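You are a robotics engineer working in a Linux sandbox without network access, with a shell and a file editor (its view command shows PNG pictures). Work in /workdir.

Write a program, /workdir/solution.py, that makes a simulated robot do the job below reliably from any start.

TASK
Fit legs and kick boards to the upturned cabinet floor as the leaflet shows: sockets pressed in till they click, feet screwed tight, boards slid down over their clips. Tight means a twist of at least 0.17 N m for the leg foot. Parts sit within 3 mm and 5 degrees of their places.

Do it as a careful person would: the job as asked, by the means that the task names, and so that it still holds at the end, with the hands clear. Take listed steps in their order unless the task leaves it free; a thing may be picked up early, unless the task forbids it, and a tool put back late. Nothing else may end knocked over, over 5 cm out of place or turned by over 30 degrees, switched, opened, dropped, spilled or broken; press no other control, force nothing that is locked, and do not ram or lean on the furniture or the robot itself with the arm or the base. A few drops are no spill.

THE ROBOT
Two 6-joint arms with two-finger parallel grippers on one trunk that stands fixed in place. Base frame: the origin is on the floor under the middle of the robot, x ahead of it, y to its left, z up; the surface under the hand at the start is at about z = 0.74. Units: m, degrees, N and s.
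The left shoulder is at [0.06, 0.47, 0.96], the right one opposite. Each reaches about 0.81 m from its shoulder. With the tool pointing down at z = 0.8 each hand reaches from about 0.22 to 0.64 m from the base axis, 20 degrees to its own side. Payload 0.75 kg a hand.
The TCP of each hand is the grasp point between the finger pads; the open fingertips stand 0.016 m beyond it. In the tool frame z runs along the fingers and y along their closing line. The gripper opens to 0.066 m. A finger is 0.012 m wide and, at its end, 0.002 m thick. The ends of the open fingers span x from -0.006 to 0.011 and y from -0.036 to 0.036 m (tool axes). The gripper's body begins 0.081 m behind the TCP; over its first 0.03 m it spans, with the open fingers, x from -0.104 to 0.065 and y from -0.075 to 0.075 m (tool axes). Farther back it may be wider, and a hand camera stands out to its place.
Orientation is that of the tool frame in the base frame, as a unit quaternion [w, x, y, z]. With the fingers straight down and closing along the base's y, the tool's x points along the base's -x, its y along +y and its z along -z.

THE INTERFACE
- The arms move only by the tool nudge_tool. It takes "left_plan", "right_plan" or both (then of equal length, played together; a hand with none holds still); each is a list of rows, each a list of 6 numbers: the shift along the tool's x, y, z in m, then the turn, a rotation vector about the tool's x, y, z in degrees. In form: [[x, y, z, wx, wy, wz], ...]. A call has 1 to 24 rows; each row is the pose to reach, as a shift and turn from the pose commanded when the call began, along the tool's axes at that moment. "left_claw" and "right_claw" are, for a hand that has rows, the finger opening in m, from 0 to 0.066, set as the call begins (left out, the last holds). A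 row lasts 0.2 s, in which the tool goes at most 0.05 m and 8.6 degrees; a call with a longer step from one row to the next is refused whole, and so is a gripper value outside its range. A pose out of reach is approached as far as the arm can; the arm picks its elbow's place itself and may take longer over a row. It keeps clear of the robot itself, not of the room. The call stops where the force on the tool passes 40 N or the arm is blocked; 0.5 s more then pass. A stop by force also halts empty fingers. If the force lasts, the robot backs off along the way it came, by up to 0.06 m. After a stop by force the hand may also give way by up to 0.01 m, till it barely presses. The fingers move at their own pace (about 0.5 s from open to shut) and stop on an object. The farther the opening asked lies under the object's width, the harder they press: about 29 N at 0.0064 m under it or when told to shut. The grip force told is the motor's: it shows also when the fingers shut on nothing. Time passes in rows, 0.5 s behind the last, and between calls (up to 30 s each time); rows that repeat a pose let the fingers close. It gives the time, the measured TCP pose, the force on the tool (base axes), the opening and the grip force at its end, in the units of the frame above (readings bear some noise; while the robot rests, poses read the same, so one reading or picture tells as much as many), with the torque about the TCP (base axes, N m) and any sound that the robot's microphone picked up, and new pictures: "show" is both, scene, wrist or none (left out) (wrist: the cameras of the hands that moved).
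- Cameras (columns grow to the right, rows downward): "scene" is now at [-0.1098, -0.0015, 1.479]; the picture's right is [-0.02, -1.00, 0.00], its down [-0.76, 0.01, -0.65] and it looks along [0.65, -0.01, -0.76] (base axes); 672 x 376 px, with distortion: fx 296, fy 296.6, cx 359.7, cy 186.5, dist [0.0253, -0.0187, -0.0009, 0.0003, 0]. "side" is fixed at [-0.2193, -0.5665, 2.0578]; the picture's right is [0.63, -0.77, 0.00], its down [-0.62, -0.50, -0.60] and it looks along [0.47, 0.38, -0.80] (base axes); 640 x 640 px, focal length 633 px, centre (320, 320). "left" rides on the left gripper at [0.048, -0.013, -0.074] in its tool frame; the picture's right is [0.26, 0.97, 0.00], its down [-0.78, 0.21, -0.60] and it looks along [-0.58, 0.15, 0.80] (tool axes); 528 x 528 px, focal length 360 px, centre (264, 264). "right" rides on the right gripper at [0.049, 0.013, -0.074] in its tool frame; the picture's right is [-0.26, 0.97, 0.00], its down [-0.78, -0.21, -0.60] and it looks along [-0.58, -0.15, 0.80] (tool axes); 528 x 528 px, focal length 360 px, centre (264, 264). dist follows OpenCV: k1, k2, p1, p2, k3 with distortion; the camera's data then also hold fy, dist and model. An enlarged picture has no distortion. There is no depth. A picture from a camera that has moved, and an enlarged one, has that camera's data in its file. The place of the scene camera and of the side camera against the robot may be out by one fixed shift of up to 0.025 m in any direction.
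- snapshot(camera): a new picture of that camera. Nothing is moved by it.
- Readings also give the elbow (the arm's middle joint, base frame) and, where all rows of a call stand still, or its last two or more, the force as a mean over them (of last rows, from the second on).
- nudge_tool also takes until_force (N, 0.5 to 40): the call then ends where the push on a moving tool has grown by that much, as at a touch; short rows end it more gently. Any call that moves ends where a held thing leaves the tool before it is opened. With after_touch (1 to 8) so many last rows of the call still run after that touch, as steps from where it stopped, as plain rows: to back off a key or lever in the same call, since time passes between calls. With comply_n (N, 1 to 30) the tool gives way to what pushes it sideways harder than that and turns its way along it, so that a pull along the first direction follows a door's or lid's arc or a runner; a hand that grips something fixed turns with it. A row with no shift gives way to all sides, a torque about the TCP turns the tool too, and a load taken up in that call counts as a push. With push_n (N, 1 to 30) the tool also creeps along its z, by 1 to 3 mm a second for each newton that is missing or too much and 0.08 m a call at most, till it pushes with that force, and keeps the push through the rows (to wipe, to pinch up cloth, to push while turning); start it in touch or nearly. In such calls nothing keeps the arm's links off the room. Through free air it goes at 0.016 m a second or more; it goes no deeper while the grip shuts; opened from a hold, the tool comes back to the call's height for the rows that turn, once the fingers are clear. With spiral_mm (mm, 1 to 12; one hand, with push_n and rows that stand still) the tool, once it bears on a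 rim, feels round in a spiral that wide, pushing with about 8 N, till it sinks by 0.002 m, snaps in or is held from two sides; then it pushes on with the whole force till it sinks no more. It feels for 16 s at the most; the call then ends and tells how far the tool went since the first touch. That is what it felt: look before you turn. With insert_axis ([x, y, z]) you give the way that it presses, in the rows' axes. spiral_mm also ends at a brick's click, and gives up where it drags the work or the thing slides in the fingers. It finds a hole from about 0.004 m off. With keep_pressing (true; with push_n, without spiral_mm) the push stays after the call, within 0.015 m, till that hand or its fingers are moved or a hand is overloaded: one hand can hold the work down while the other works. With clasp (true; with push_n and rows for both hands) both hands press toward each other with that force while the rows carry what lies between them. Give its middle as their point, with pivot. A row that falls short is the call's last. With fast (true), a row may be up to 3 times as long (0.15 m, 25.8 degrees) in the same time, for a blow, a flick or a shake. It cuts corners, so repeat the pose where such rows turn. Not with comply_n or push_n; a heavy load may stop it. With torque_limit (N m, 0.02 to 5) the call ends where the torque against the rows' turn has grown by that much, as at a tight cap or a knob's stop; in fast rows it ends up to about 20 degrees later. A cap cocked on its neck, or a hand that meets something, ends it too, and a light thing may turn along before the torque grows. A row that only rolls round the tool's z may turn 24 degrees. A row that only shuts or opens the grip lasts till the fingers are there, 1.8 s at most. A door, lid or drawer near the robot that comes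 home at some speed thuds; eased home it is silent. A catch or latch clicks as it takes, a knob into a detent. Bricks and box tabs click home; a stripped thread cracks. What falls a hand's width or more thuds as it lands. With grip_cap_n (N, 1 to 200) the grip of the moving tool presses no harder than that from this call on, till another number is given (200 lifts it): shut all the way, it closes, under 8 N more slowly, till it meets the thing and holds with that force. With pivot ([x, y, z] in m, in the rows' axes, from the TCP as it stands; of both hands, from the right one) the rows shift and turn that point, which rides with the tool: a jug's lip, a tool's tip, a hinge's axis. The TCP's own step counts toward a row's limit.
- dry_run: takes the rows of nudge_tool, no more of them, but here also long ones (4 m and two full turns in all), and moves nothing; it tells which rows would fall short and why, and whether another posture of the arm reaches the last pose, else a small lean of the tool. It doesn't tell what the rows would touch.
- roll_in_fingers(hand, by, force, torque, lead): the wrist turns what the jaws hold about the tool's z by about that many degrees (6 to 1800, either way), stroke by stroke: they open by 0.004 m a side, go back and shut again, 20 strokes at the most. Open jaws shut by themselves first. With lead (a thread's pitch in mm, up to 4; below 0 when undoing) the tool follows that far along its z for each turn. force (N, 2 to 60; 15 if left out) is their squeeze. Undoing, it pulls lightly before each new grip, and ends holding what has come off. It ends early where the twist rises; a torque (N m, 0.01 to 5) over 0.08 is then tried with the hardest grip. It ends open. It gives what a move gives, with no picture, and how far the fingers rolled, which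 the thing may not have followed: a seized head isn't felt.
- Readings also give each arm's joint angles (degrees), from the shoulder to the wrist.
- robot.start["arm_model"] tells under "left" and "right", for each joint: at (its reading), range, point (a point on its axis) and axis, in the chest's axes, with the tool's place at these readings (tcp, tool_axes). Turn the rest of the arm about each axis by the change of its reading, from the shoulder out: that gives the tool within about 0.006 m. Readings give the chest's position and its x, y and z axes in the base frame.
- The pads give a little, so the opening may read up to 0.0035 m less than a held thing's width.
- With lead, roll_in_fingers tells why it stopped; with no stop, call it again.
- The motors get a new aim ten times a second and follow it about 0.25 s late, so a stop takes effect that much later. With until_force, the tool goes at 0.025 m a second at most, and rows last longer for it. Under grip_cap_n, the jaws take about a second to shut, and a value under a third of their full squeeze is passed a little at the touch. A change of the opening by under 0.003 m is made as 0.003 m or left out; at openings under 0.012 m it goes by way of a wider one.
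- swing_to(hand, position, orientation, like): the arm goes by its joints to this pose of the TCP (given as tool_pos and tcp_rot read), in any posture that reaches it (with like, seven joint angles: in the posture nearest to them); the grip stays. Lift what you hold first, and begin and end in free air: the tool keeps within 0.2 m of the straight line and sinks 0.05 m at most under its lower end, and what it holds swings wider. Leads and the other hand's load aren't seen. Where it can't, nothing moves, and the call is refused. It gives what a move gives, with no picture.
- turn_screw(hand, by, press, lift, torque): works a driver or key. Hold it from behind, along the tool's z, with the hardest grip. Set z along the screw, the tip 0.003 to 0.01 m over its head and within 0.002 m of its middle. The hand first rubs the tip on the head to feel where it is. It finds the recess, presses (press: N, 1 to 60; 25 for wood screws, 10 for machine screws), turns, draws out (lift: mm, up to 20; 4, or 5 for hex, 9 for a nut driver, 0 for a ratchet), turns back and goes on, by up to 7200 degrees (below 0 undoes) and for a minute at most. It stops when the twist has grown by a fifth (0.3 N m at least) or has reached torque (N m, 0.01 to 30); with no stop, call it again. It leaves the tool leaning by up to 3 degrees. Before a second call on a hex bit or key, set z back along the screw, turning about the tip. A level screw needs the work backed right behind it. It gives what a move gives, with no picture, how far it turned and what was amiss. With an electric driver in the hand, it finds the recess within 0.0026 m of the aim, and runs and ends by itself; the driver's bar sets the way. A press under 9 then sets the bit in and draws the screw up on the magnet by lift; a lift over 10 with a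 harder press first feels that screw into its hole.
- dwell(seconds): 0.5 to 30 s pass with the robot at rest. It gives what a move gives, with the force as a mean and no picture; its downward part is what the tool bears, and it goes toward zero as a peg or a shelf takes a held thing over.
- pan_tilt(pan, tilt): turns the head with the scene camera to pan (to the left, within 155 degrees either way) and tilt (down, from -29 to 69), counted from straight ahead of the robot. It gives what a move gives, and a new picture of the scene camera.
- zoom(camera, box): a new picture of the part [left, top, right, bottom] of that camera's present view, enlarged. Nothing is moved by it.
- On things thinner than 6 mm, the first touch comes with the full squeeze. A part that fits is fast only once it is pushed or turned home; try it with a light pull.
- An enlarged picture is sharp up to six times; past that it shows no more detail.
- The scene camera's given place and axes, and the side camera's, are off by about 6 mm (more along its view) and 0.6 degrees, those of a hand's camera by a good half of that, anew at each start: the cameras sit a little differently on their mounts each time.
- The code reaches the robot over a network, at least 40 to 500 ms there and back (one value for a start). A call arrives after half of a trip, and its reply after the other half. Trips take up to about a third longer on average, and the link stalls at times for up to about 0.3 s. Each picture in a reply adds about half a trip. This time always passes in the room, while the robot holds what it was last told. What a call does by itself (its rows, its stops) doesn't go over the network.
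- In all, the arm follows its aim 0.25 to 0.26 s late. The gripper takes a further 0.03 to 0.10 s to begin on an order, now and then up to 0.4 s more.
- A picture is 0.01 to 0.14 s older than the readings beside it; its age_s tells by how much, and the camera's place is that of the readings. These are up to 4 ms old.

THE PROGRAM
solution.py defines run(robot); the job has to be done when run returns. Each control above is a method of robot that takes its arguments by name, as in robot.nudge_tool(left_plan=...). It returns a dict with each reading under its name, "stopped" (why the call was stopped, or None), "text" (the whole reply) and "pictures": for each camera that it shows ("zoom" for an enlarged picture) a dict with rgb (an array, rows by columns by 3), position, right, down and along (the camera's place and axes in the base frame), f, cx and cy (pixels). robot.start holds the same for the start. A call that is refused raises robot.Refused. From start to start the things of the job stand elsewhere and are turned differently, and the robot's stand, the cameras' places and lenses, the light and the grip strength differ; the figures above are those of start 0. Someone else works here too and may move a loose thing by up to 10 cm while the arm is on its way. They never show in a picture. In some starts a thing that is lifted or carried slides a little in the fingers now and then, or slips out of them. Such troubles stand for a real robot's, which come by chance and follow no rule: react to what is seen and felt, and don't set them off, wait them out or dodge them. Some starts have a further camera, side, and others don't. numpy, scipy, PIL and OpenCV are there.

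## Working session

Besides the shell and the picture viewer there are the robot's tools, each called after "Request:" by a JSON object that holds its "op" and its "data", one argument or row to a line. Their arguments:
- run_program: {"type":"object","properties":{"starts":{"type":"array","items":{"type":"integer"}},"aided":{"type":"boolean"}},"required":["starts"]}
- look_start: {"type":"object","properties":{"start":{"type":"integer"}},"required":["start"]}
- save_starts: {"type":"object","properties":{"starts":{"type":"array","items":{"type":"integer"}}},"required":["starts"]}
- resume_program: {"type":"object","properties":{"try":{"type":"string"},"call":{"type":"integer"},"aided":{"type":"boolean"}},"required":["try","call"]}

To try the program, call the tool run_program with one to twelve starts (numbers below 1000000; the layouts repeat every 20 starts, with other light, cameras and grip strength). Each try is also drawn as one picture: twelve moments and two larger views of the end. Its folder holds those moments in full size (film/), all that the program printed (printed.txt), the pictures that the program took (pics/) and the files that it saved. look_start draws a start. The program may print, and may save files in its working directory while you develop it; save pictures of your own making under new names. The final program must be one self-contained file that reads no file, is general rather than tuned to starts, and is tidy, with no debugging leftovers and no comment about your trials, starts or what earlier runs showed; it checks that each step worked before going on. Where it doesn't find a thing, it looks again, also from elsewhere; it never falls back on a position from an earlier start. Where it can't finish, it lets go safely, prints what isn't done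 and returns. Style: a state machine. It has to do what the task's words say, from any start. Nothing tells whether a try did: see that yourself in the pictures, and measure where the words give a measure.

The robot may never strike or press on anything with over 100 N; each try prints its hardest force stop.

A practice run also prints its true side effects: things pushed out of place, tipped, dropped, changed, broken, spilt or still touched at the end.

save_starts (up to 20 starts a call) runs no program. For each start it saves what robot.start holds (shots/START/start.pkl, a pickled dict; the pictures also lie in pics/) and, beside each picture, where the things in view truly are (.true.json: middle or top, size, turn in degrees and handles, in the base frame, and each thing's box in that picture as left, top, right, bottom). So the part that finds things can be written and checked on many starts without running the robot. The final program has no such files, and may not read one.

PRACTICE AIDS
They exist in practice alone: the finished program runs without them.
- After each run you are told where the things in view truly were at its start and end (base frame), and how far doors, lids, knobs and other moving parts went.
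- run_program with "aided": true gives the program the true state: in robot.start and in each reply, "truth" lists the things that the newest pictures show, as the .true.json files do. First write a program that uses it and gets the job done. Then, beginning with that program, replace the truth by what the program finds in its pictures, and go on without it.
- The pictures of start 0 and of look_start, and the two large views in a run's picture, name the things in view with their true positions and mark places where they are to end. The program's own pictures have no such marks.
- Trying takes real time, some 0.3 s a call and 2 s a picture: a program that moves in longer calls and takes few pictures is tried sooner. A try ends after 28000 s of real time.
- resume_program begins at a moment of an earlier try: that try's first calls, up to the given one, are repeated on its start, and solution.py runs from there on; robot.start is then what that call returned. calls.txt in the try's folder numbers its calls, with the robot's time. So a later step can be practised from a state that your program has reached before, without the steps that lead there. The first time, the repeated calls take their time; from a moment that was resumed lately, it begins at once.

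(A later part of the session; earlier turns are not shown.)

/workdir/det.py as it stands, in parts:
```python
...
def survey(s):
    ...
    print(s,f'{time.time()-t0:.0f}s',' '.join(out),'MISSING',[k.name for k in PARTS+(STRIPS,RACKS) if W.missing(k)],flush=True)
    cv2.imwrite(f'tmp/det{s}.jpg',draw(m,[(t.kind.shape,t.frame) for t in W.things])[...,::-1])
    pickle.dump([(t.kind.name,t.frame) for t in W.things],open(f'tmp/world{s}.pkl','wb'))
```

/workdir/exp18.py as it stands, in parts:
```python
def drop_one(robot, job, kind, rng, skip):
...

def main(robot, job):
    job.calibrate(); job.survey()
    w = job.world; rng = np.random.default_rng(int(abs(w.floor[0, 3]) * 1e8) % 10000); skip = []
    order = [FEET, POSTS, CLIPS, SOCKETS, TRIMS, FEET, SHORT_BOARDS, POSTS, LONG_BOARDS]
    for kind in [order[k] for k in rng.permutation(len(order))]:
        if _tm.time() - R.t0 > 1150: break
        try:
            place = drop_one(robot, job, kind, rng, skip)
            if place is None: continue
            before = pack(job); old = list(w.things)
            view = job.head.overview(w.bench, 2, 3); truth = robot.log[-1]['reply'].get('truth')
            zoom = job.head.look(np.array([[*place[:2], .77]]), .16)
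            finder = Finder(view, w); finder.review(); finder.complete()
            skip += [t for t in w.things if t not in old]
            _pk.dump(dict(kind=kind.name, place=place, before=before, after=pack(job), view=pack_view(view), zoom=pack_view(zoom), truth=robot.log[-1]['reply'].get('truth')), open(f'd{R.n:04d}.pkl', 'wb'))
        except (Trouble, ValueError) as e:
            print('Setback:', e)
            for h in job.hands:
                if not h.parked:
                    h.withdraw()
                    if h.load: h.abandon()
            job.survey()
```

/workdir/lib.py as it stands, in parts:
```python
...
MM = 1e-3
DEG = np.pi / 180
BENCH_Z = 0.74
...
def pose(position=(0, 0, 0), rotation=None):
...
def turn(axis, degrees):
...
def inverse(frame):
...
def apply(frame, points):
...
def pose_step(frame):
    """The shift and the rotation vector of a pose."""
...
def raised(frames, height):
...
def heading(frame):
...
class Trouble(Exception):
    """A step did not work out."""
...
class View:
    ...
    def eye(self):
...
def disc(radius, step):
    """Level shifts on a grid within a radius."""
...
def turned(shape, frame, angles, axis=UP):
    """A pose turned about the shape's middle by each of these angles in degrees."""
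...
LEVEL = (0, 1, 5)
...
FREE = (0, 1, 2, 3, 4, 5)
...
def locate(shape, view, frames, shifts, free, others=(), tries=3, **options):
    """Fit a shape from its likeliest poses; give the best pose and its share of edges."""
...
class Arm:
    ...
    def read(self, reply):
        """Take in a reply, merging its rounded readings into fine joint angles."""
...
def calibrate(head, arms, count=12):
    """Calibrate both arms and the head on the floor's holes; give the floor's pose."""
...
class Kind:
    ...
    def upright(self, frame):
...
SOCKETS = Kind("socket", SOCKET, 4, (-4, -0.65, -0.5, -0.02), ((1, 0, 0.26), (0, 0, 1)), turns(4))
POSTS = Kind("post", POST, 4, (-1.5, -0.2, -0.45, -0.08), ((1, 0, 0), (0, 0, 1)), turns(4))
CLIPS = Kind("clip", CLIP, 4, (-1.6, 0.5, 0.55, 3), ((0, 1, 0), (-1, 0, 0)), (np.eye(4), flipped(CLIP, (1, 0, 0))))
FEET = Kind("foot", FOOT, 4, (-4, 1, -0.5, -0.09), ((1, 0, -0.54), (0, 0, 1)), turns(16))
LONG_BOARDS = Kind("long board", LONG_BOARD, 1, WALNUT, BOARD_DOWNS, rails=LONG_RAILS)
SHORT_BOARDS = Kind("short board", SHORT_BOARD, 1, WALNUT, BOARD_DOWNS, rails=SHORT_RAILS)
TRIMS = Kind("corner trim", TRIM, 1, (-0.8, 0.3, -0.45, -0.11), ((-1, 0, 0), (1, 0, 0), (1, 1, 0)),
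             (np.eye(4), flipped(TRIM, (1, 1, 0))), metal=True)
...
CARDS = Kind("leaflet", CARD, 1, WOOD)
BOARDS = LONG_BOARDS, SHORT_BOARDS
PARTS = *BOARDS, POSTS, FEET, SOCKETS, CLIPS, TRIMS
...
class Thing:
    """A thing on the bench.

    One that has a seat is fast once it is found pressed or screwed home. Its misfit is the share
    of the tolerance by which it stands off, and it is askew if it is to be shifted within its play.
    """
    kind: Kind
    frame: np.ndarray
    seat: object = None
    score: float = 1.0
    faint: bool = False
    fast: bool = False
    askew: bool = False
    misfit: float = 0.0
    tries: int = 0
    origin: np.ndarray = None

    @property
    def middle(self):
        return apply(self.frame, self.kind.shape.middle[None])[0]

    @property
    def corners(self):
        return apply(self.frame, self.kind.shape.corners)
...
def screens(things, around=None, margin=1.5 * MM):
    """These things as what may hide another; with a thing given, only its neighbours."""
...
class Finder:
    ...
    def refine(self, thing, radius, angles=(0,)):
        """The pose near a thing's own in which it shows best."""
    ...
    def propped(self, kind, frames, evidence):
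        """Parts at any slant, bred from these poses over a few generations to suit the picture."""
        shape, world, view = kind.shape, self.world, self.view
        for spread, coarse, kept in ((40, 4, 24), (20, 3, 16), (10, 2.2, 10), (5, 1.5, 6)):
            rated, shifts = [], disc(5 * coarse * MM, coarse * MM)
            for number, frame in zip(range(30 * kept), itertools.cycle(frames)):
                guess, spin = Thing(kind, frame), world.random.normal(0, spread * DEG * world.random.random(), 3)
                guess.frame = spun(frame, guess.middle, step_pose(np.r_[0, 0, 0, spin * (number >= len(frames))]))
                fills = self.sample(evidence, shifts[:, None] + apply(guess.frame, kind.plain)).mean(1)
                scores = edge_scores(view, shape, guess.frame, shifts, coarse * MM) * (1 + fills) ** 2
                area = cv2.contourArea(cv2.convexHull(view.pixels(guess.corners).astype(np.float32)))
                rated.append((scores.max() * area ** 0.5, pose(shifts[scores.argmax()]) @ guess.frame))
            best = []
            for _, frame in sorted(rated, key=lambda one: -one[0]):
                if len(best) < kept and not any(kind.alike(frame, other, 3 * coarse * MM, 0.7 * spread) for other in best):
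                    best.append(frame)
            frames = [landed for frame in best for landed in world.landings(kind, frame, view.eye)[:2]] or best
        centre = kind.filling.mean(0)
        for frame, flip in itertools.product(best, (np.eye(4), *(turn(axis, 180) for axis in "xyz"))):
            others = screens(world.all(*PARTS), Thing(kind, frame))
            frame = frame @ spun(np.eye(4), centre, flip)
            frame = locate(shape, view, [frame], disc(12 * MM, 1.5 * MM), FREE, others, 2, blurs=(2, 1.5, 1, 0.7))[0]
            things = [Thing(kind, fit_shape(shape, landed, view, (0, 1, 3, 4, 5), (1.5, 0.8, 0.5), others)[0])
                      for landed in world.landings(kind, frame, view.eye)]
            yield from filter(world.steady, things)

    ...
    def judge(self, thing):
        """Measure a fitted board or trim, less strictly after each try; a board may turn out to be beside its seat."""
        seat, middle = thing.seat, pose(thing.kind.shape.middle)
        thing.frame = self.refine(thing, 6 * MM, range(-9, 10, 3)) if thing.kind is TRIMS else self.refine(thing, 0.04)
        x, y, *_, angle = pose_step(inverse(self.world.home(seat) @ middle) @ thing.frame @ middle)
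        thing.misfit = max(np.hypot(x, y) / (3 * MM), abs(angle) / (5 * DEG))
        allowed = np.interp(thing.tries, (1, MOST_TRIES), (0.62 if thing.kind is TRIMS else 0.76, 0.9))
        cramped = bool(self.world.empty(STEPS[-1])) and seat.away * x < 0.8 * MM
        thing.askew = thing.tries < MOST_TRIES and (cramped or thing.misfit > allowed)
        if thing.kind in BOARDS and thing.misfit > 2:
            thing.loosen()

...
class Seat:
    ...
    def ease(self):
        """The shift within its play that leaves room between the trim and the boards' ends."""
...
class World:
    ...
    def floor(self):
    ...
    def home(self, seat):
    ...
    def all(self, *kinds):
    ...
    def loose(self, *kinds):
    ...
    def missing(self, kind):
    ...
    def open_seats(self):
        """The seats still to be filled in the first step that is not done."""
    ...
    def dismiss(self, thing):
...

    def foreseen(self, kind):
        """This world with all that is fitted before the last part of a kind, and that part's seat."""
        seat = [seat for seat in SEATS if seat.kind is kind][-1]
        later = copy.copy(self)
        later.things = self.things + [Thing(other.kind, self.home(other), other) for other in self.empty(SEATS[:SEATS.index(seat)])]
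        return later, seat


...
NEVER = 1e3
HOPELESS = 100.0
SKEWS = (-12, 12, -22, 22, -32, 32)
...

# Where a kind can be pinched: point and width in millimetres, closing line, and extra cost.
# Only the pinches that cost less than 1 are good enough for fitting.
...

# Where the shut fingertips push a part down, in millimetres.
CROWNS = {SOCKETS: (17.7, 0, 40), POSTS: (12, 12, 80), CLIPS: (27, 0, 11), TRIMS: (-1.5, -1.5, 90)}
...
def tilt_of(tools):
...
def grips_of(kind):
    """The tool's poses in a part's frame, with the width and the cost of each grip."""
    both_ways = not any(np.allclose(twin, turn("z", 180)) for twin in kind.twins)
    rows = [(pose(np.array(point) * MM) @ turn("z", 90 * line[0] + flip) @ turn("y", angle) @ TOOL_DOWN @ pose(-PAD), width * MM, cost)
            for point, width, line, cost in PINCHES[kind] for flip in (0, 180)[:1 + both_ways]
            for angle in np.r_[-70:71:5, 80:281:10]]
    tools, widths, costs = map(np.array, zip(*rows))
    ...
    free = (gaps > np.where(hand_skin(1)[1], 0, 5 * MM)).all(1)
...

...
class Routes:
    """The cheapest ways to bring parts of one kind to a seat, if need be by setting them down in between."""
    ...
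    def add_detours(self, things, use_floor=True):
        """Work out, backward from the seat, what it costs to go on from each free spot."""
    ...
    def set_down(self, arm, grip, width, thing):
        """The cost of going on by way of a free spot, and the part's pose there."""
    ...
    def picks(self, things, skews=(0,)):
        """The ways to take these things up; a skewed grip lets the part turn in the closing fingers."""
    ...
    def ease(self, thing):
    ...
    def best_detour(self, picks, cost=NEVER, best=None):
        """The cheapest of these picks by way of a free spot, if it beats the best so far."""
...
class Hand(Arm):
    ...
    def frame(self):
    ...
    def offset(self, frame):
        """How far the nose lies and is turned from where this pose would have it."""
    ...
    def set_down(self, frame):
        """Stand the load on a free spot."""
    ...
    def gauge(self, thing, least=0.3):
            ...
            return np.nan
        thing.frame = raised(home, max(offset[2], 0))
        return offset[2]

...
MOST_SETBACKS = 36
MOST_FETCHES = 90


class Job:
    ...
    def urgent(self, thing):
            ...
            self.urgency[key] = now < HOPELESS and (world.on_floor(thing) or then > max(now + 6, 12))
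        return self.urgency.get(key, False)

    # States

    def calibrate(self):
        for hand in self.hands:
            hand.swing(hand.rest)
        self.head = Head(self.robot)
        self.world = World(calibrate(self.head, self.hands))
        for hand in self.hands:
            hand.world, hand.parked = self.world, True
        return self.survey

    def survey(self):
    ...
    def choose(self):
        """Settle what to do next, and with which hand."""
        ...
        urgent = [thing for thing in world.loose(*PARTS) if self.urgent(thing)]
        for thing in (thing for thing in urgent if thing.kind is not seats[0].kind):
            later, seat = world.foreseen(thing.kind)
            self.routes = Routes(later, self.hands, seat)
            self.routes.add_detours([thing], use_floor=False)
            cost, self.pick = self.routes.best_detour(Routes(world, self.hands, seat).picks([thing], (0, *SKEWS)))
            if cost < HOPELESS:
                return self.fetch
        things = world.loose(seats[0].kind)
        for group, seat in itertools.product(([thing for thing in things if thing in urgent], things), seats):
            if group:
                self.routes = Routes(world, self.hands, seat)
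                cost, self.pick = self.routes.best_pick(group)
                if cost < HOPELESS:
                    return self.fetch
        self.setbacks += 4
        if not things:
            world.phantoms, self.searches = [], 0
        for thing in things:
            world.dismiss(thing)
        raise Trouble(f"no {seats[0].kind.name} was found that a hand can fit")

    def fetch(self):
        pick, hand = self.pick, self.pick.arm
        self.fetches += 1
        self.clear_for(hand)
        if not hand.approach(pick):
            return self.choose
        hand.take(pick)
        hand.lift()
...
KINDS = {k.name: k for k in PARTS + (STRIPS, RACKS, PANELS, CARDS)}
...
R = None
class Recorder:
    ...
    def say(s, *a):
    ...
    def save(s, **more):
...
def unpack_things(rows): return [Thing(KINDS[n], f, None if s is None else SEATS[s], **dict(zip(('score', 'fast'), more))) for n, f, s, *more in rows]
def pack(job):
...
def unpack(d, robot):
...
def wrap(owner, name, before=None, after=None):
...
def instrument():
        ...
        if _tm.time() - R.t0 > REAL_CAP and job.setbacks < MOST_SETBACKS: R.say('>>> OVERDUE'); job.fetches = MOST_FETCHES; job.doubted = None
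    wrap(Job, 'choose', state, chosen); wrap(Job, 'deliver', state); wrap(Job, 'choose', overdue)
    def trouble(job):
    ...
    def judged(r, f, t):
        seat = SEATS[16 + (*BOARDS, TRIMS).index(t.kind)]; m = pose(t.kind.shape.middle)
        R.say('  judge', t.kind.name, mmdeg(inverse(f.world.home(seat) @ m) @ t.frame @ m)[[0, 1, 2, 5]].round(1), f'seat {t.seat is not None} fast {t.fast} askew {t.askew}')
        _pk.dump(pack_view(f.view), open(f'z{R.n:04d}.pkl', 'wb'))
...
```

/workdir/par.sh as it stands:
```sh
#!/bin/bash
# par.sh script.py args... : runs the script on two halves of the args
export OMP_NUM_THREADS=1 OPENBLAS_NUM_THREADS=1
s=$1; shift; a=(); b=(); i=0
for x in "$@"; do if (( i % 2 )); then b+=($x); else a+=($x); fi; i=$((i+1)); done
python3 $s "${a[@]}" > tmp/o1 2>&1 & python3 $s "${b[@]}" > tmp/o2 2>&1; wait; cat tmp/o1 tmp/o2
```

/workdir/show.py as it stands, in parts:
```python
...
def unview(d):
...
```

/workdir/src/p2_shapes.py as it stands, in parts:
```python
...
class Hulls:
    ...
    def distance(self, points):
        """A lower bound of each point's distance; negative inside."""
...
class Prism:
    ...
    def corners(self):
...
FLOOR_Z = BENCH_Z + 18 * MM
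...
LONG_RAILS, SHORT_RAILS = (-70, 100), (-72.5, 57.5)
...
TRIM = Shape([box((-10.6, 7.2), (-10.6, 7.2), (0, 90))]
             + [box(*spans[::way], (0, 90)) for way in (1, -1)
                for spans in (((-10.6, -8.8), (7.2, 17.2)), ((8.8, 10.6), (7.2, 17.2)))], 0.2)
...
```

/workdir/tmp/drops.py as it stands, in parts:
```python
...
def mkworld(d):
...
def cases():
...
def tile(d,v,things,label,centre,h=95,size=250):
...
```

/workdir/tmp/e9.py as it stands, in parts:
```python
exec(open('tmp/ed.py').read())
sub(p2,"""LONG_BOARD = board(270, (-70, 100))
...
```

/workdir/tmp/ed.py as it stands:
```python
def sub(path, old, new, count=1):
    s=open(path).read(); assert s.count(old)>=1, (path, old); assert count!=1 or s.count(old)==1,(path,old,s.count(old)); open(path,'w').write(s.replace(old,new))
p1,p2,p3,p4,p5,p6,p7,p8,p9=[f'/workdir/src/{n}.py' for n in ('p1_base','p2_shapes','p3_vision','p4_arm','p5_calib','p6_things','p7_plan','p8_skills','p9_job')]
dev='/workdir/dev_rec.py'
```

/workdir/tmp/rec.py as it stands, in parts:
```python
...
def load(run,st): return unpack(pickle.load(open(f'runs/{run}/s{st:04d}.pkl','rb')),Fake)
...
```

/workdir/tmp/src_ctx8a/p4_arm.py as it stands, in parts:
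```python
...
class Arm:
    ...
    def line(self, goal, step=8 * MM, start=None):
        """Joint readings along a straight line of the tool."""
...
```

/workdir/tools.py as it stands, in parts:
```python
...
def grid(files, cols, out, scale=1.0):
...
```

View /workdir/tmp/o.jpg

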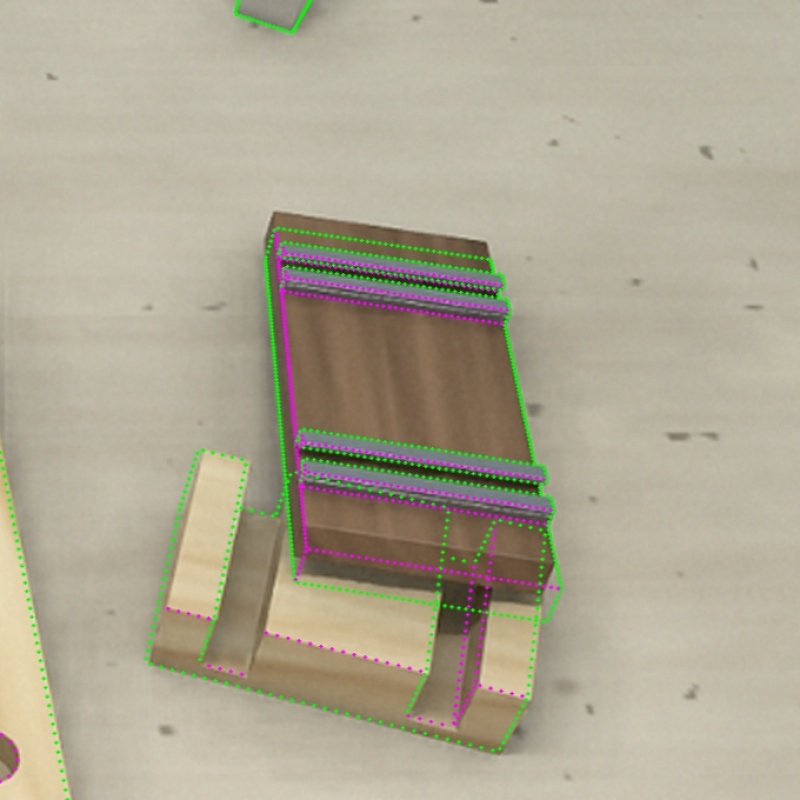

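```bash
cd /workdir && python3 - <<'E'
exec(open('tmp/ed.py').read())
sub(p6,"""        centre = kind.filling.mean(0)
""","""        centre, shifts = kind.filling.mean(0), disc(shape.radius / 4 + 5 * MM, 1.5 * MM)
""")
sub(p6,"[frame], disc(12 * MM, 1.5 * MM), FREE, others, 2, blurs=(2, 1.5, 1, 0.7))[0]","[frame], shifts, FREE, others, blurs=(2, 1.5, 1, 0.7))[0]")
E
python3 build.py lib && python3 tmp/rec.py 032_start58 1232 1232 'short board'; cp tmp/s.jpg tmp/o.jpg;  time python3 tmp/dtest.py
```

```text
find 11.820510387420654
short board [ 531.82 -338.64  774.8 ] 0.5823618573427493 [-0.21  0.98 -0.04]
fetch short board right 3.70465455181414 34.12550096049816 0.0268 0.0408
choose 13.505260467529297
0-083 short 0.78 e4 14s; 0-120 corne 0.49 e22 9s; 0-149 foot 0.73 e101 6s; 0-187 foot 0.71 e663 6s; 0-204 post 0.62 e369 5s; 0-221 clip 0.49 e12 1s; 2-083 foot 0.62 e3 6s; 2-136 long  0.77 e5 18s; 2-153 short 0.73 e1 32s; 2-210 post 0.64 e15 6s; 2-227 socke 0.41 e7 14s; 3-140 corne 0.48 e14 9s; 3-161 post 0.71 e19 7s; 3-195 foot 0.56 e11 6s; 5-099 socke 0.74 e3 7s; 5-155 long  0.85 e7 19s; 5-193 foot 0.70 e4 6s; 5-213 corne 0.55 e11 9s; 7-118 short 0.48 e4 9s; 7-135 foot 0.61 e4 5s; 7-152 socke 0.66 e2 7s; 7-187 post  3s; 9-084 corne 0.34 e549 13s; 9-101 foot 0.65 e3 5s; 9-138 foot 0.59 e166 5s; 9-189 long  0.72 e3 14s; 11-087 short 0.59 e51 16s; 12-084 short 0.74 e6 15s; 12-119 long  0.46 e42 25s; 12-156 post 0.74 e4 13s; 12-217 corne 0.55 e69 9s; 16-118 long  0.81 e3 17s; 18-082 long  0.72 e10 22s; 18-137 socke 0.70 e7 6s; 18-193 clip 0.67 e8 6s
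real	3m7.616s
user	6m7.973s
sys	0m1.718s
```

View /workdir/tmp/s.jpg

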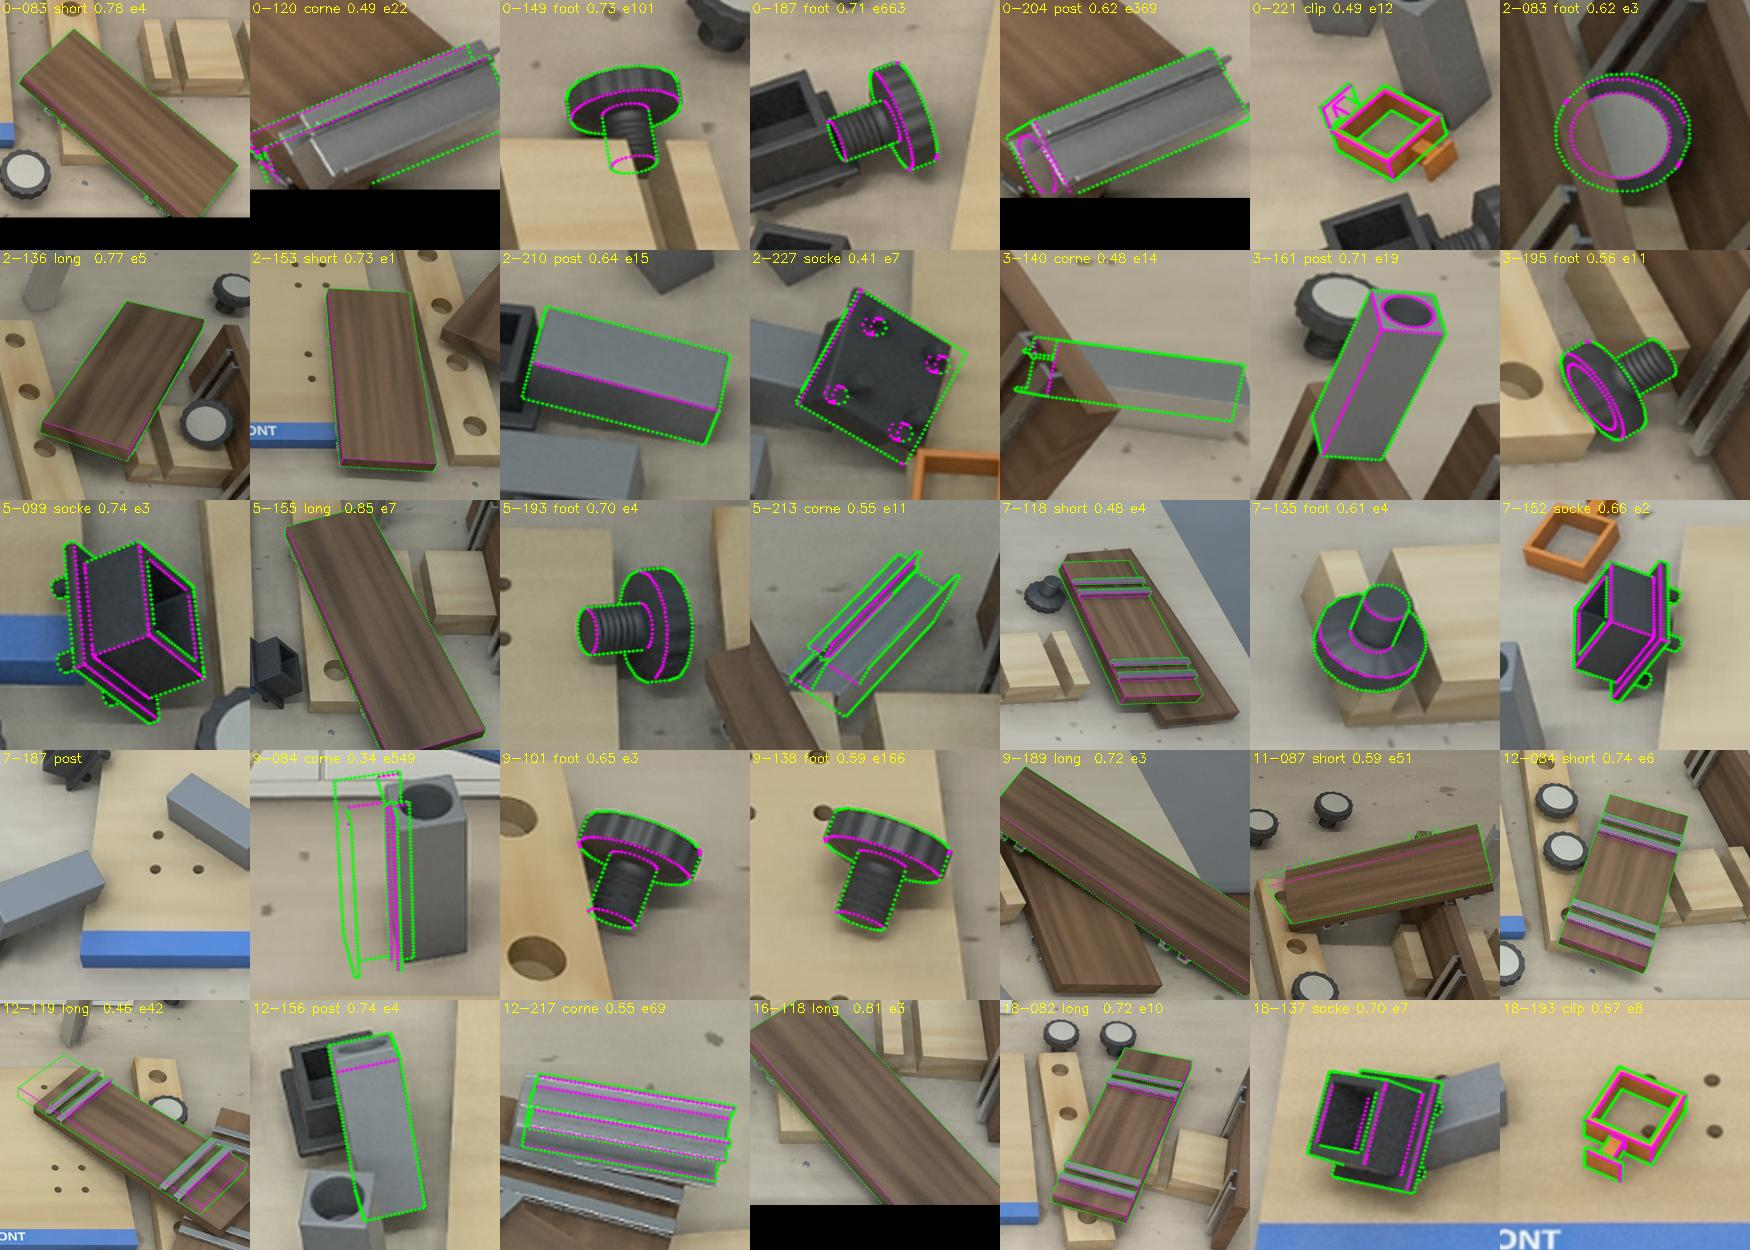

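```bash
cd /workdir && cat > tmp/dpick.py <<'E'
import sys; sys.path.insert(0,'/workdir'); sys.path.insert(0,'/workdir/tmp')
import os; os.environ['OMP_NUM_THREADS']=os.environ['OPENBLAS_NUM_THREADS']='1'
from rec import *
import multiprocessing as mp
F={i:(T,n) for i,T,n in pickle.load(open('tmp/dfound.pkl','rb'))}
def setup(d):
    j=unpack(d['after'],Fake); W=j.world; K=KINDS[d['kind']]
    if d['id'] in F:
        T,n=F[d['id']]; T=unpack_things(T); W.things=[W.panel]+T[1:]; new=[T[k] for k in n]
    else:
        B=mkworld(d['before']); new=[t for t in W.things if t.kind is K and not any(np.allclose(t.frame,b.frame) for b in B.things)]
    return j,W,K,new
def one(d):
    j,W,K,new=setup(d)
    if not new: return None
    t=new[0]; seat=W.foreseen(K)[1]; r=Routes(W,j.hands,seat)
    e=r.ease(t); s=e if e<8 else min((p.cost for p in r.picks([t],SKEWS)),default=NEVER)
    if min(e,s)<12: return None
    free=copy.copy(W); free.things=[x for x in W.things if x is t or x.kind not in PARTS]
    e2=Routes(free,j.hands,seat).ease(t)
    free.things=[W.panel,t]; e3=Routes(free,j.hands,seat).ease(t)
    lab=f"{d['id']} {K.name[:5]} {e:.0f}/{s:.0f} np{e2:.0f} nf{e3:.0f}"
    return tile(d,unview(d['view']),[t],lab,t.middle,150),lab+f' {(t.middle*1e3).round()}'
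if __name__=='__main__':
    with mp.Pool(2) as p: R=[r for r in p.map(one,list(cases()),1) if r]
    print('\n'.join(r[1] for r in R)); grid([r[0] for r in R],7,'tmp/s.jpg',1)
E
time python3 tmp/dpick.py
```

```text
0-083 short 1000/1000 np1000 nf1000 [ 332. -215.  769.]
2-083 foot 1000/1000 np0 nf0 [ 436. -491.  792.]
2-136 long  1000/1000 np1000 nf1000 [ 512. -435.  772.]
2-153 short 1000/1000 np1000 nf1000 [ 396. -234.  769.]
5-155 long  1000/1000 np1000 nf1000 [ 386. -167.  775.]
7-084 long  1000/1000 np1000 nf1000 [ 497. -553.  751.]
9-101 foot 1000/1000 np1 nf0 [ 541. -272.  758.]
9-189 long  1000/1000 np1000 nf1000 [ 440. -586.  767.]
16-100 corne 1000/1000 np1000 nf1000 [ 525. -278.  755.]
16-118 long  1000/1000 np1000 nf1000 [ 310. -179.  763.]
real	0m11.627s
user	0m21.716s
sys	0m0.499s
```

View /workdir/tmp/s.jpg

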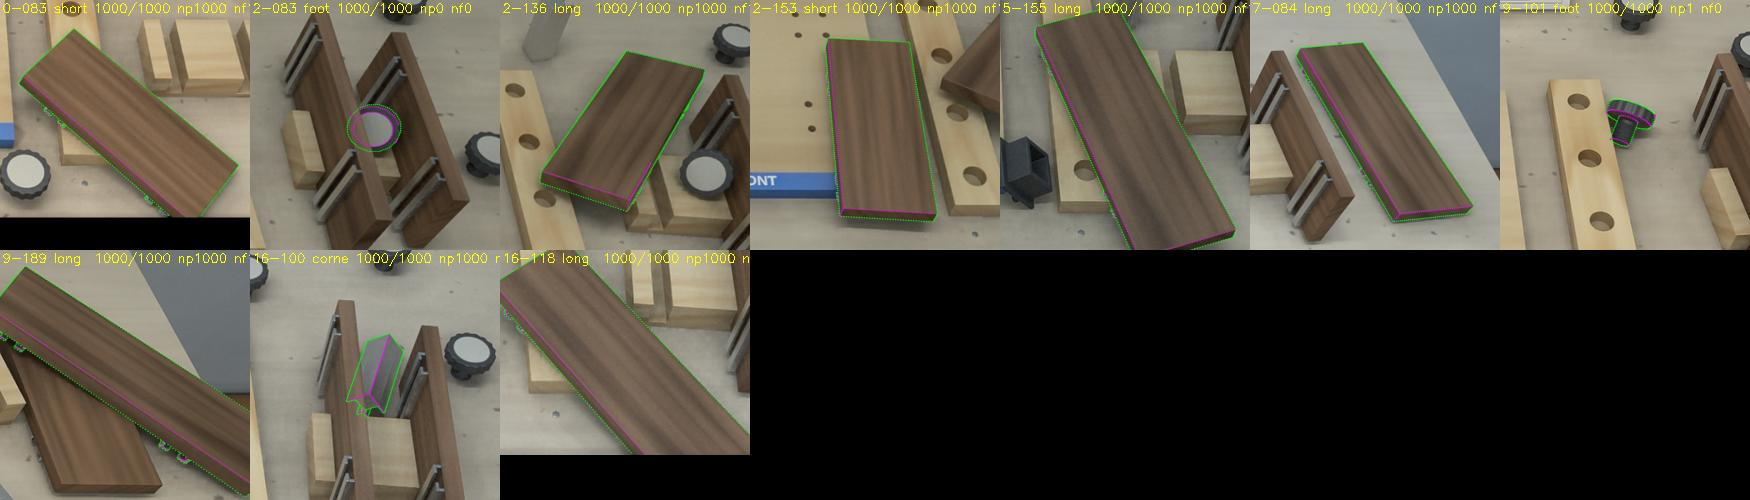

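```bash
cd /workdir && sed -n 160,175p src/p2_shapes.py; cat tmp/zj2.py; cat tmp/trimonly.py
```

```text
CLIP = Shape(tube(15.4, 18.7, (0, 13.9)) + [box((18.7, 32.1), 4, (3, 11)), box((32.1, 34.6), 9.9, (0, 13.9))], 0.7, spacing=1.5)
FOOT = Shape([rod(10, (0, 26)), rod(23.9, (26, 38))], 0.5, [(18.0, 0, 0, 38)])
LONG_RAILS, SHORT_RAILS = (-70, 100), (-72.5, 57.5)
LONG_BOARD = board(270, LONG_RAILS)
SHORT_BOARD = board(215, SHORT_RAILS)
TRIM = Shape([box((-10.6, 7.2), (-10.6, 7.2), (0, 90))]
             + [box(*spans[::way], (0, 90)) for way in (1, -1)
                for spans in (((-10.6, -8.8), (7.2, 17.2)), ((8.8, 10.6), (7.2, 17.2)))], 0.2)

PANEL = Shape([box((-155, 115), 150, (-18, 0))], 0.5, [(4.1, x / MM, y / MM, 0) for x, y, _ in HOLES], 4.0)
STRIP = Shape([box(150, 26.5, (0, 22))], 0.5, [(11.5, 78 * k, 0, 22) for k in (-1.5, -0.5, 0.5, 1.5)], 4.0)
RACK = Shape([box(40, 65, (0, 8))] + [box(40, y, (8, 35)) for y in ((-65, -46.5), 29.5, (46.5, 65))], 0.5, spacing=4.0)
CARD = Shape([box((0, 2), 210, (0, 290))], spacing=6.0)
import sys; sys.path.insert(0,'/workdir')
from show import *
TRUE={44:(-.6,-.5,-4.7),63:(-2.2,-1.1,.6),29:(-.2,-.1,-.4),48:(.8,-2.1,1.6),65:(.5,.1,2.2),74:(.5,-1.5,0),31:(-.2,-.7,.4),37:(.5,-.5,0)}
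res={}
for s,tr in TRUE.items():
    run=f'032_start{s}'
    last=pickle.load(open(f'runs/{run}/log.pkl','rb'))['last']; T=unpack_things(last['things']); W=World(T[0].frame); W.things+=T[1:]
    t=W.all(TRIMS)[0]; home=W.home(t.seat)
    n=[int(l[1:].split(']')[0]) for l in open(f'runs/{run}/o.txt') if 'judge corner' in l][-1]
    v=unview(pickle.load(open(f'runs/{run}/z{n:04d}.pkl','rb')))
    for name,m,free in (('m1.5',1.5,LEVEL),('m0',0,LEVEL),('m-1.5',-1.5,LEVEL),('m-1.5U',-1.5,UPRIGHT),('m-3',-3,LEVEL),('m-3U',-3,UPRIGHT),('m-3F',-3,FREE)):
        oth=screens(W.things,t,m*MM)
        f,sh=locate(TRIM,v,turned(TRIM,home,range(-9,10,3)),disc(5*MM,0.6*MM),free,oth,6,blurs=(1,.6,.4,.3))
        e=mmdeg(inverse(home@pose(TRIM.middle))@f@pose(TRIM.middle))
        res.setdefault(name,[]).append(np.r_[e[[0,1,5]]-tr,sh,e[2]])
for k,r in res.items():
    r=np.array(r); print(k,'mean',r.mean(0),'sd',r.std(0),'yaw',r[:,2].round(1))
import sys; sys.path.insert(0,'/workdir')
from plan import *
def late(s):
    j=make(s); W=j.world
    W.things=[t for t in W.things if t.kind not in PARTS or t.kind is TRIMS]
    for seat in SEATS[:-1]:
        t=Thing(seat.kind,W.home(seat),seat); t.fast=True; t.tries=1; W.things.append(t)
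    return j
if __name__=='__main__':
  wrap(Hand,'touch_boards',None,lambda r,h,e:print_('touch',((r-e)[2,3]*1e3).round(1)))
  wrap(Hand,'spread_boards',None,lambda r,h,e,p:print_('spread',r,(h.offset(leaning(e,0,0))*np.repeat([1e3,1/DEG],3)).round(1)))
  wrap(Hand,'hook_trim',None,lambda r,h,e,p:print_('hooked',r is not None,(h.offset(e)*np.repeat([1e3,1/DEG],3)).round(1)))
  import builtins; print_=builtins.print
  for s in map(int,sys.argv[1:]):
    LOG.clear(); j=late(s); j.setbacks=6; j.run(j.choose); print_(s,' '.join(LOG))
```

```bash
cd /workdir && cat > tmp/e10.py <<'E'
exec(open('tmp/ed.py').read())
sub(p9,"""        return self.urgency.get(key, False)

""","""        return self.urgency.get(key, False)

    def plan_move(self, thing, shunned=()):
        \"\"\"Plan to stand a part on a free spot till its turn comes, away from these others; whether there is a way.\"\"\"
        later, seat = self.world.foreseen(thing.kind)
        self.routes = Routes(later, self.hands, seat)
        self.routes.add_detours([thing], use_floor=False)
        for other in shunned:
            self.routes.onward[other.distance(apply(self.routes.spots, thing.kind.skin)).min(1) < ELBOW_ROOM] = NEVER
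        cost, self.pick = self.routes.best_detour(Routes(self.world, self.hands, seat).picks([thing], (0, *SKEWS)))
        return cost < HOPELESS

""")
sub(p9,"""        for thing in (thing for thing in urgent if thing.kind is not seats[0].kind):
            later, seat = world.foreseen(thing.kind)
            self.routes = Routes(later, self.hands, seat)
            self.routes.add_detours([thing], use_floor=False)
            cost, self.pick = self.routes.best_detour(Routes(world, self.hands, seat).picks([thing], (0, *SKEWS)))
            if cost < HOPELESS:
                return self.fetch
""","""        if any(self.plan_move(thing) for thing in urgent if thing.kind is not seats[0].kind):
            return self.fetch
""")
sub(p9,"""                    return self.fetch
        self.setbacks += 4
        if not things:
            world.phantoms, self.searches = [], 0
        for thing in things:
            world.dismiss(thing)
        raise Trouble(f"no {seats[0].kind.name} was found that a hand can fit")
""","""                    return self.fetch
        return self.unblock

    def unblock(self):
        \"\"\"Move a loose part that keeps the hands from the next one; failing that, look for the next one afresh.\"\"\"
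        world, seat = self.world, self.world.open_seats()[0]
        things = world.loose(seat.kind)
        self.setbacks += 1
        for thing in things:
            skin_points = apply(thing.frame, thing.kind.skin)
            gaps = {other: other.distance(skin_points).min() for other in world.loose(*PARTS) if other.kind is not seat.kind}
            near = sorted((other for other in gaps if gaps[other] < 0.9 * ELBOW_ROOM), key=gaps.get)
            helps = Routes(world.without(near), self.hands, seat).ease(thing) < HOPELESS
            if helps and any(self.plan_move(other, things) for other in near):
                return self.fetch
        self.setbacks += 3
        if not things:
            world.phantoms, self.searches = [], 0
        for thing in things:
            world.dismiss(thing)
        raise Trouble(f"no {seat.kind.name} was found that a hand can fit")
""")
sub(p9,"MOST_FETCHES = 90\n","MOST_FETCHES = 90\nELBOW_ROOM = 0.1\n")
sub(p6,"""    def foreseen(self, kind):""","""    def without(self, things):
        world = copy.copy(self)
        world.things = [thing for thing in self.things if thing not in things]
        return world

    def foreseen(self, kind):""")
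sub(p6,"""        later = copy.copy(self)
        later.things = self.things + [Thing(""","""        later = self.without(())
        later.things += [Thing(""")
# trim judge
sub(p6,"""        seat, middle = thing.seat, pose(thing.kind.shape.middle)
        thing.frame = self.refine(thing, 6 * MM, range(-9, 10, 3)) if thing.kind is TRIMS else self.refine(thing, 0.04)
        x, y, *_, angle = pose_step(inverse(self.world.home(seat) @ middle) @ thing.frame @ middle)
        thing.misfit = max(np.hypot(x, y) / (3 * MM), abs(angle) / (5 * DEG))
""","""        seat, home, middle = thing.seat, self.world.home(thing.seat), pose(thing.kind.shape.middle)
        if thing.kind is TRIMS:
            thing.frame = locate(TRIM, self.view, turned(TRIM, home, range(-9, 10, 3)), disc(5 * MM, 0.6 * MM), LEVEL,
                                 screens(self.world.things, thing, 0), 6, blurs=(1, 0.6, 0.4, 0.3))[0]
        else:
            thing.frame = self.refine(thing, 0.04)
        x, y, *_, angle = pose_step(inverse(home @ middle) @ thing.frame @ middle)
        thing.misfit = max(np.hypot(x, y) / (3 * MM), max(abs(angle), abs(thing.twist)) / (5 * DEG))
""")
sub(p6,"""    of the tolerance by which it stands off, and it is askew if it is to be shifted within its play.
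""","""    of the tolerance by which it stands off, and it is askew if it is to be shifted within its play.
    The twist is a trim's turn in its seat as a hand's camera saw it.
""")
sub(p6,"""    misfit: float = 0.0
""","""    misfit: float = 0.0
    twist: float = 0.0
""")
sub(p8,"""        thing.frame = raised(home, max(offset[2], 0))
""","""        thing.frame, thing.twist = raised(home, max(offset[2], 0)), heading(inverse(home) @ frame) * (thing.kind is TRIMS)
""")
# pinches by angle
s=open(p7).read()
a=s.index('# Where a kind can be pinched'); b=s.index('# Where the shut fingertips')
s=s[:a]+'''# Where a kind can be pinched: point and width in millimetres, the closing line's turn from y, and extra cost.
# Only the pinches that cost less than 1 are good enough for fitting.
PINCHES = {
    SOCKETS: [((0, 0, 30.5), 40.6, 0, 0), ((11, 0, 32), 40.6, 0, 1.2), ((-11, 0, 32), 40.6, 0, 1.2), ((0, 0, 13.5), 53.4, 0, 2)],
    POSTS: [((0, 0, 58), 29.4, 0, 0), ((0, 0, 70), 29.4, 0, 0.5), ((0, 0, 40), 29.4, 0, 1), ((0, 0, 18), 29.4, 0, 1.2),
            ((6, 0, 73), 29.4, 0, 1.5), ((-6, 0, 73), 29.4, 0, 1.5)],
    CLIPS: [((0, 0, 10.5), 37.4, 0, 0), ((8, 0, 10.5), 53.3, 90, 0.7), ((11, 0, 9), 37.4, 0, 1.2), ((-11, 0, 9), 37.4, 0, 1.2)],
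    FEET: [((0, 0, 32), 48.2, 0, 0), ((0, 0, 12), 20, 0, 2)],
    TRIMS: [((3.3, 9.6, 85), 27.8, 90, 0), ((9.6, 3.3, 85), 27.8, 0, 0), ((3.3, 9.6, 60), 27.8, 90, 1), ((9.6, 3.3, 60), 27.8, 0, 1),
            ((0, 18.8, 90), 21.2, 90, 6), ((18.8, 0, 90), 21.2, 0, 6), ((3.3, 3.3, 55), 39.3, 45, 5)],
    **{kind: [((0, -8, 70), 16, 0, 0), ((0, -8, 78), 16, 0, 0.4), ((-20, -8, 71), 16, 0, 0.3), ((20, -8, 71), 16, 0, 0.3),
              ((0, -8, 20), 16, 0, 2)] + [((rail, y, z), 26.8, 90, 3) for y in (7.5, 9) for z in (45, 60)]
       for kind, rail in zip(BOARDS, (LONG_RAILS[0], SHORT_RAILS[1]))}}

'''+s[b:]
s=s.replace('turn("z", 90 * line[0] + flip)','turn("z", line + flip)')
open(p7,'w').write(s)
sub(dev,"f'seat {t.seat is not None} fast","f'twist {t.twist / DEG:.1f} seat {t.seat is not None} fast")
sub(dev,"wrap(Job, 'choose', overdue)","wrap(Job, 'choose', overdue); wrap(Job, 'unblock', None, chosen)")
E
python3 tmp/e10.py && python3 build.py lib && cat > tmp/rec4.py <<'E'
from rec import *
run='032_start60'; j=load(run,864); W=j.world; T=unpack_things(pickle.load(open(f'tmp/rec_{run}.pkl','rb'))); W.things=[W.panel]+T[1:]
t0=time.time(); r=j.unblock(); p=j.pick
print(r.__name__,p.thing.kind.name,p.arm.side,p.cost,time.time()-t0)
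c,spot=j.routes.set_down(p.arm,p.grip,p.width,p.thing); print(c,spot[:3,3]*1e3, p.thing.frame[:3,3]*1e3)
p.thing.frame=spot; t0=time.time(); r=j.choose(); p=j.pick; print(r.__name__,p.thing.kind.name,p.arm.side,p.cost,time.time()-t0)
# all rests of all kinds on a free bench
W.things=[W.panel]+W.all(CARDS)
for K in PARTS:
    out=[]
    for rest in K.rests:
        t=Thing(K,pose((.42,-.35,BENCH_Z))@turn('z',20)@rest); W.things.append(t)
        out.append(round(Routes(W,j.hands,W.foreseen(K)[1]).ease(t),1)); W.things.remove(t)
    print(K.name,out,len(grips_of(K)[0]))
E
python3 tmp/rec4.py
```

```text
fetch short board right 0.08655670065196831 6.739569425582886
4.222076315146065 [270.48  55.39 740.  ] [ 298.85 -346.55  740.  ]
fetch foot right 6.762500835480081 64.06038546562195
long board [np.float64(0.0), np.float64(3.1), 1000.0, np.float64(0.0)] 312
short board [np.float64(0.0), np.float64(3.1), 1000.0, np.float64(0.0)] 302
post [np.float64(0.0), np.float64(0.0), np.float64(0.0)] 300
foot [np.float64(0.0), np.float64(0.1), np.float64(2.0)] 68
socket [np.float64(0.0), np.float64(0.3), np.float64(2.0)] 146
clip [np.float64(0.6), np.float64(0.8), np.float64(0.0)] 400
corner trim [np.float64(0.0), np.float64(0.0), np.float64(1.8), np.float64(5.0)] 573
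```

```bash
cd /workdir && python3 - <<'E'
exec(open('tmp/ed.py').read())
sub(p9,"""        \"\"\"Move a loose part that keeps the hands from the next one; failing that, look for the next one afresh.\"\"\"""",
"""        \"\"\"Move a loose part that keeps the hands from the next one or its seat; failing that, look for the next one afresh.\"\"\"""")
sub(p9,"""            skin_points = apply(thing.frame, thing.kind.skin)
            gaps = {other: other.distance(skin_points).min() for other in world.loose(*PARTS) if other.kind is not seat.kind}
""","""            ends = thing, Thing(seat.kind, world.home(seat))
            points = np.concatenate([apply(end.frame, seat.kind.skin) for end in ends])
            gaps = {other: other.distance(points).min() for other in world.loose(*PARTS) if other.kind is not seat.kind}
""")
sub(p9,"self.plan_move(other, things)","self.plan_move(other, ends)")
E
python3 build.py lib && python3 tmp/rec4.py | head -3; (python3 tmp/trimonly.py 18 5 > tmp/o3 2>&1 &) ; python3 plan.py 3; cat tmp/o3
```

```text
fetch short board right 0.08177023600606032 6.558649063110352
4.254135357520676 [ 547.1  -350.29  740.  ] [ 298.85 -346.55  740.  ]
fetch foot right 6.762500835480081 64.26701188087463
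3 161s mem=254 n=27 rows=7136 calls=601 r l down r l down r l down r r r l l down r l down r l down r l down r cl11l50c6 down r r swr80/50 r swr135/25 r swr155/20 r swr335/0 lo16r0c0 reseat-lor0c1.0w16o24 sh17r5c0 reseat-shr0c1.0w16o24 co18r35c1 tampr0 reseat-cor5c9.9w21o29 <<All parts are fitted.>>
touch -5.5
spread True [-4.6 -4.4 -8.   0.  -0.   0. ]
hooked True [ -3.   -3.  -24.5  -0.   -0.   -0. ]
18 co18r60c6 tampr0 reseat-cor5c10.0w21o29 <<All parts are fitted.>>
touch -5.5
spread True [-4.5 -4.5 -8.   0.   0.   0. ]
hooked True [ -3.   -3.  -24.5   0.    0.   -0. ]
5 co18r0c0 down co18l20c0 tampr0 reseat-cor5c10.0w21o29 <<All parts are fitted.>>
```

```bash
cd /workdir && python3 - <<'E'
s=open('exp18.py').read()
s=s[:s.index('def main(')]
s+='''
def main(robot, job):
    job.calibrate(); job.survey()
    w = job.world; rng = np.random.default_rng(int(abs(w.floor[0, 3]) * 1e8) % 10000)
    order = [FEET, POSTS, CLIPS, SOCKETS, TRIMS, SHORT_BOARDS, LONG_BOARDS]
    order = [order[k] for k in rng.permutation(len(order))]
    S = dict(kind=None, old=[], moves=0, hopeless=[])
    def drop():
        if not order or _tm.time() - R.t0 > 1150: return job.finish
        kind = order.pop(); S.update(kind=kind, moves=0); job.setbacks = 0; job.searches = 4
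        S['old'] = [t.middle for t in w.loose(kind) if not kind.upright(t.frame)]
        if drop_one(robot, job, kind, rng, [t for t in w.loose(kind) if not kind.upright(t.frame)]) is None: return drop
        w.failures.append((None, np.eye(4)))
        return job.survey
    def choose():
        _pk.dump(pack(job), open(f's{R.n:04d}.pkl', 'wb')); R.save(last=pack(job))
        kind = S['kind']
        if _tm.time() - R.t0 > 1500: return job.finish
        if any(t.faint for t in w.loose(kind)): return job.confirm
        for t in w.loose(kind):
            flat = max((t.frame @ tw)[2, 2] for tw in kind.twins) > .99 and t.corners[:, 2].min() < FLOOR_Z + .004
            if not flat and not any(np.linalg.norm(t.middle - o) < .01 for o in S['old']):
                S['moves'] += 1
                if S['moves'] < 7 and job.plan_move(t):
                    p = job.pick; R.say(f'== RECOVER {kind.name} {p.arm.side} at', (t.middle * 1e3).round(), t.frame[2, :3], f'tilt {tilt_of(t.frame @ p.approach):.0f} cost {p.cost:.1f} w {p.width * 1e3:.0f} real={_tm.time() - R.t0:.0f}')
                    return job.fetch
                R.say('>>> RESULT', kind.name, 'NO WAY', S['moves'], t.frame[2, :3]); return drop
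        R.say('>>> RESULT', kind.name, 'missing' if w.missing(kind) else 'ok', S['moves'])
        return drop
    job.choose = choose
    job.run(drop)
'''
open('exp19.py','w').write(s)
E
python3 build.py dev exp19.py && sed 's/W=World(c\[.floor.\]); F=Finder(m,W)/W=World(c["floor"]); W.failures=[1]; F=Finder(m,W)/; s#tmp/world{s}.pkl.,.wb.#tmp/worldf{s}.pkl'"','wb'"'#; s#tmp/det{s}#tmp/detf{s}#' det.py > detf.py && grep -n "failures\|worldf" detf.py && (nohup sh -c './par.sh det.py 0 1 2 3 4 5 6 7 8 9 10 11 12 13 14 15 16 17 18 19 > tmp/det_a.txt; ./par.sh detf.py 0 1 2 3 4 5 6 7 8 9 10 11 12 13 14 15 16 17 18 19 > tmp/det_f.txt' > /dev/null 2>&1 &)
```

```text
10:    V,c=L(s); m=mosaic(V,c); W=World(c["floor"]); W.failures=[1]; F=Finder(m,W); F.complete()
26:    pickle.dump([(t.kind.name,t.frame) for t in W.things],open(f'tmp/worldf{s}.pkl','wb'))
```

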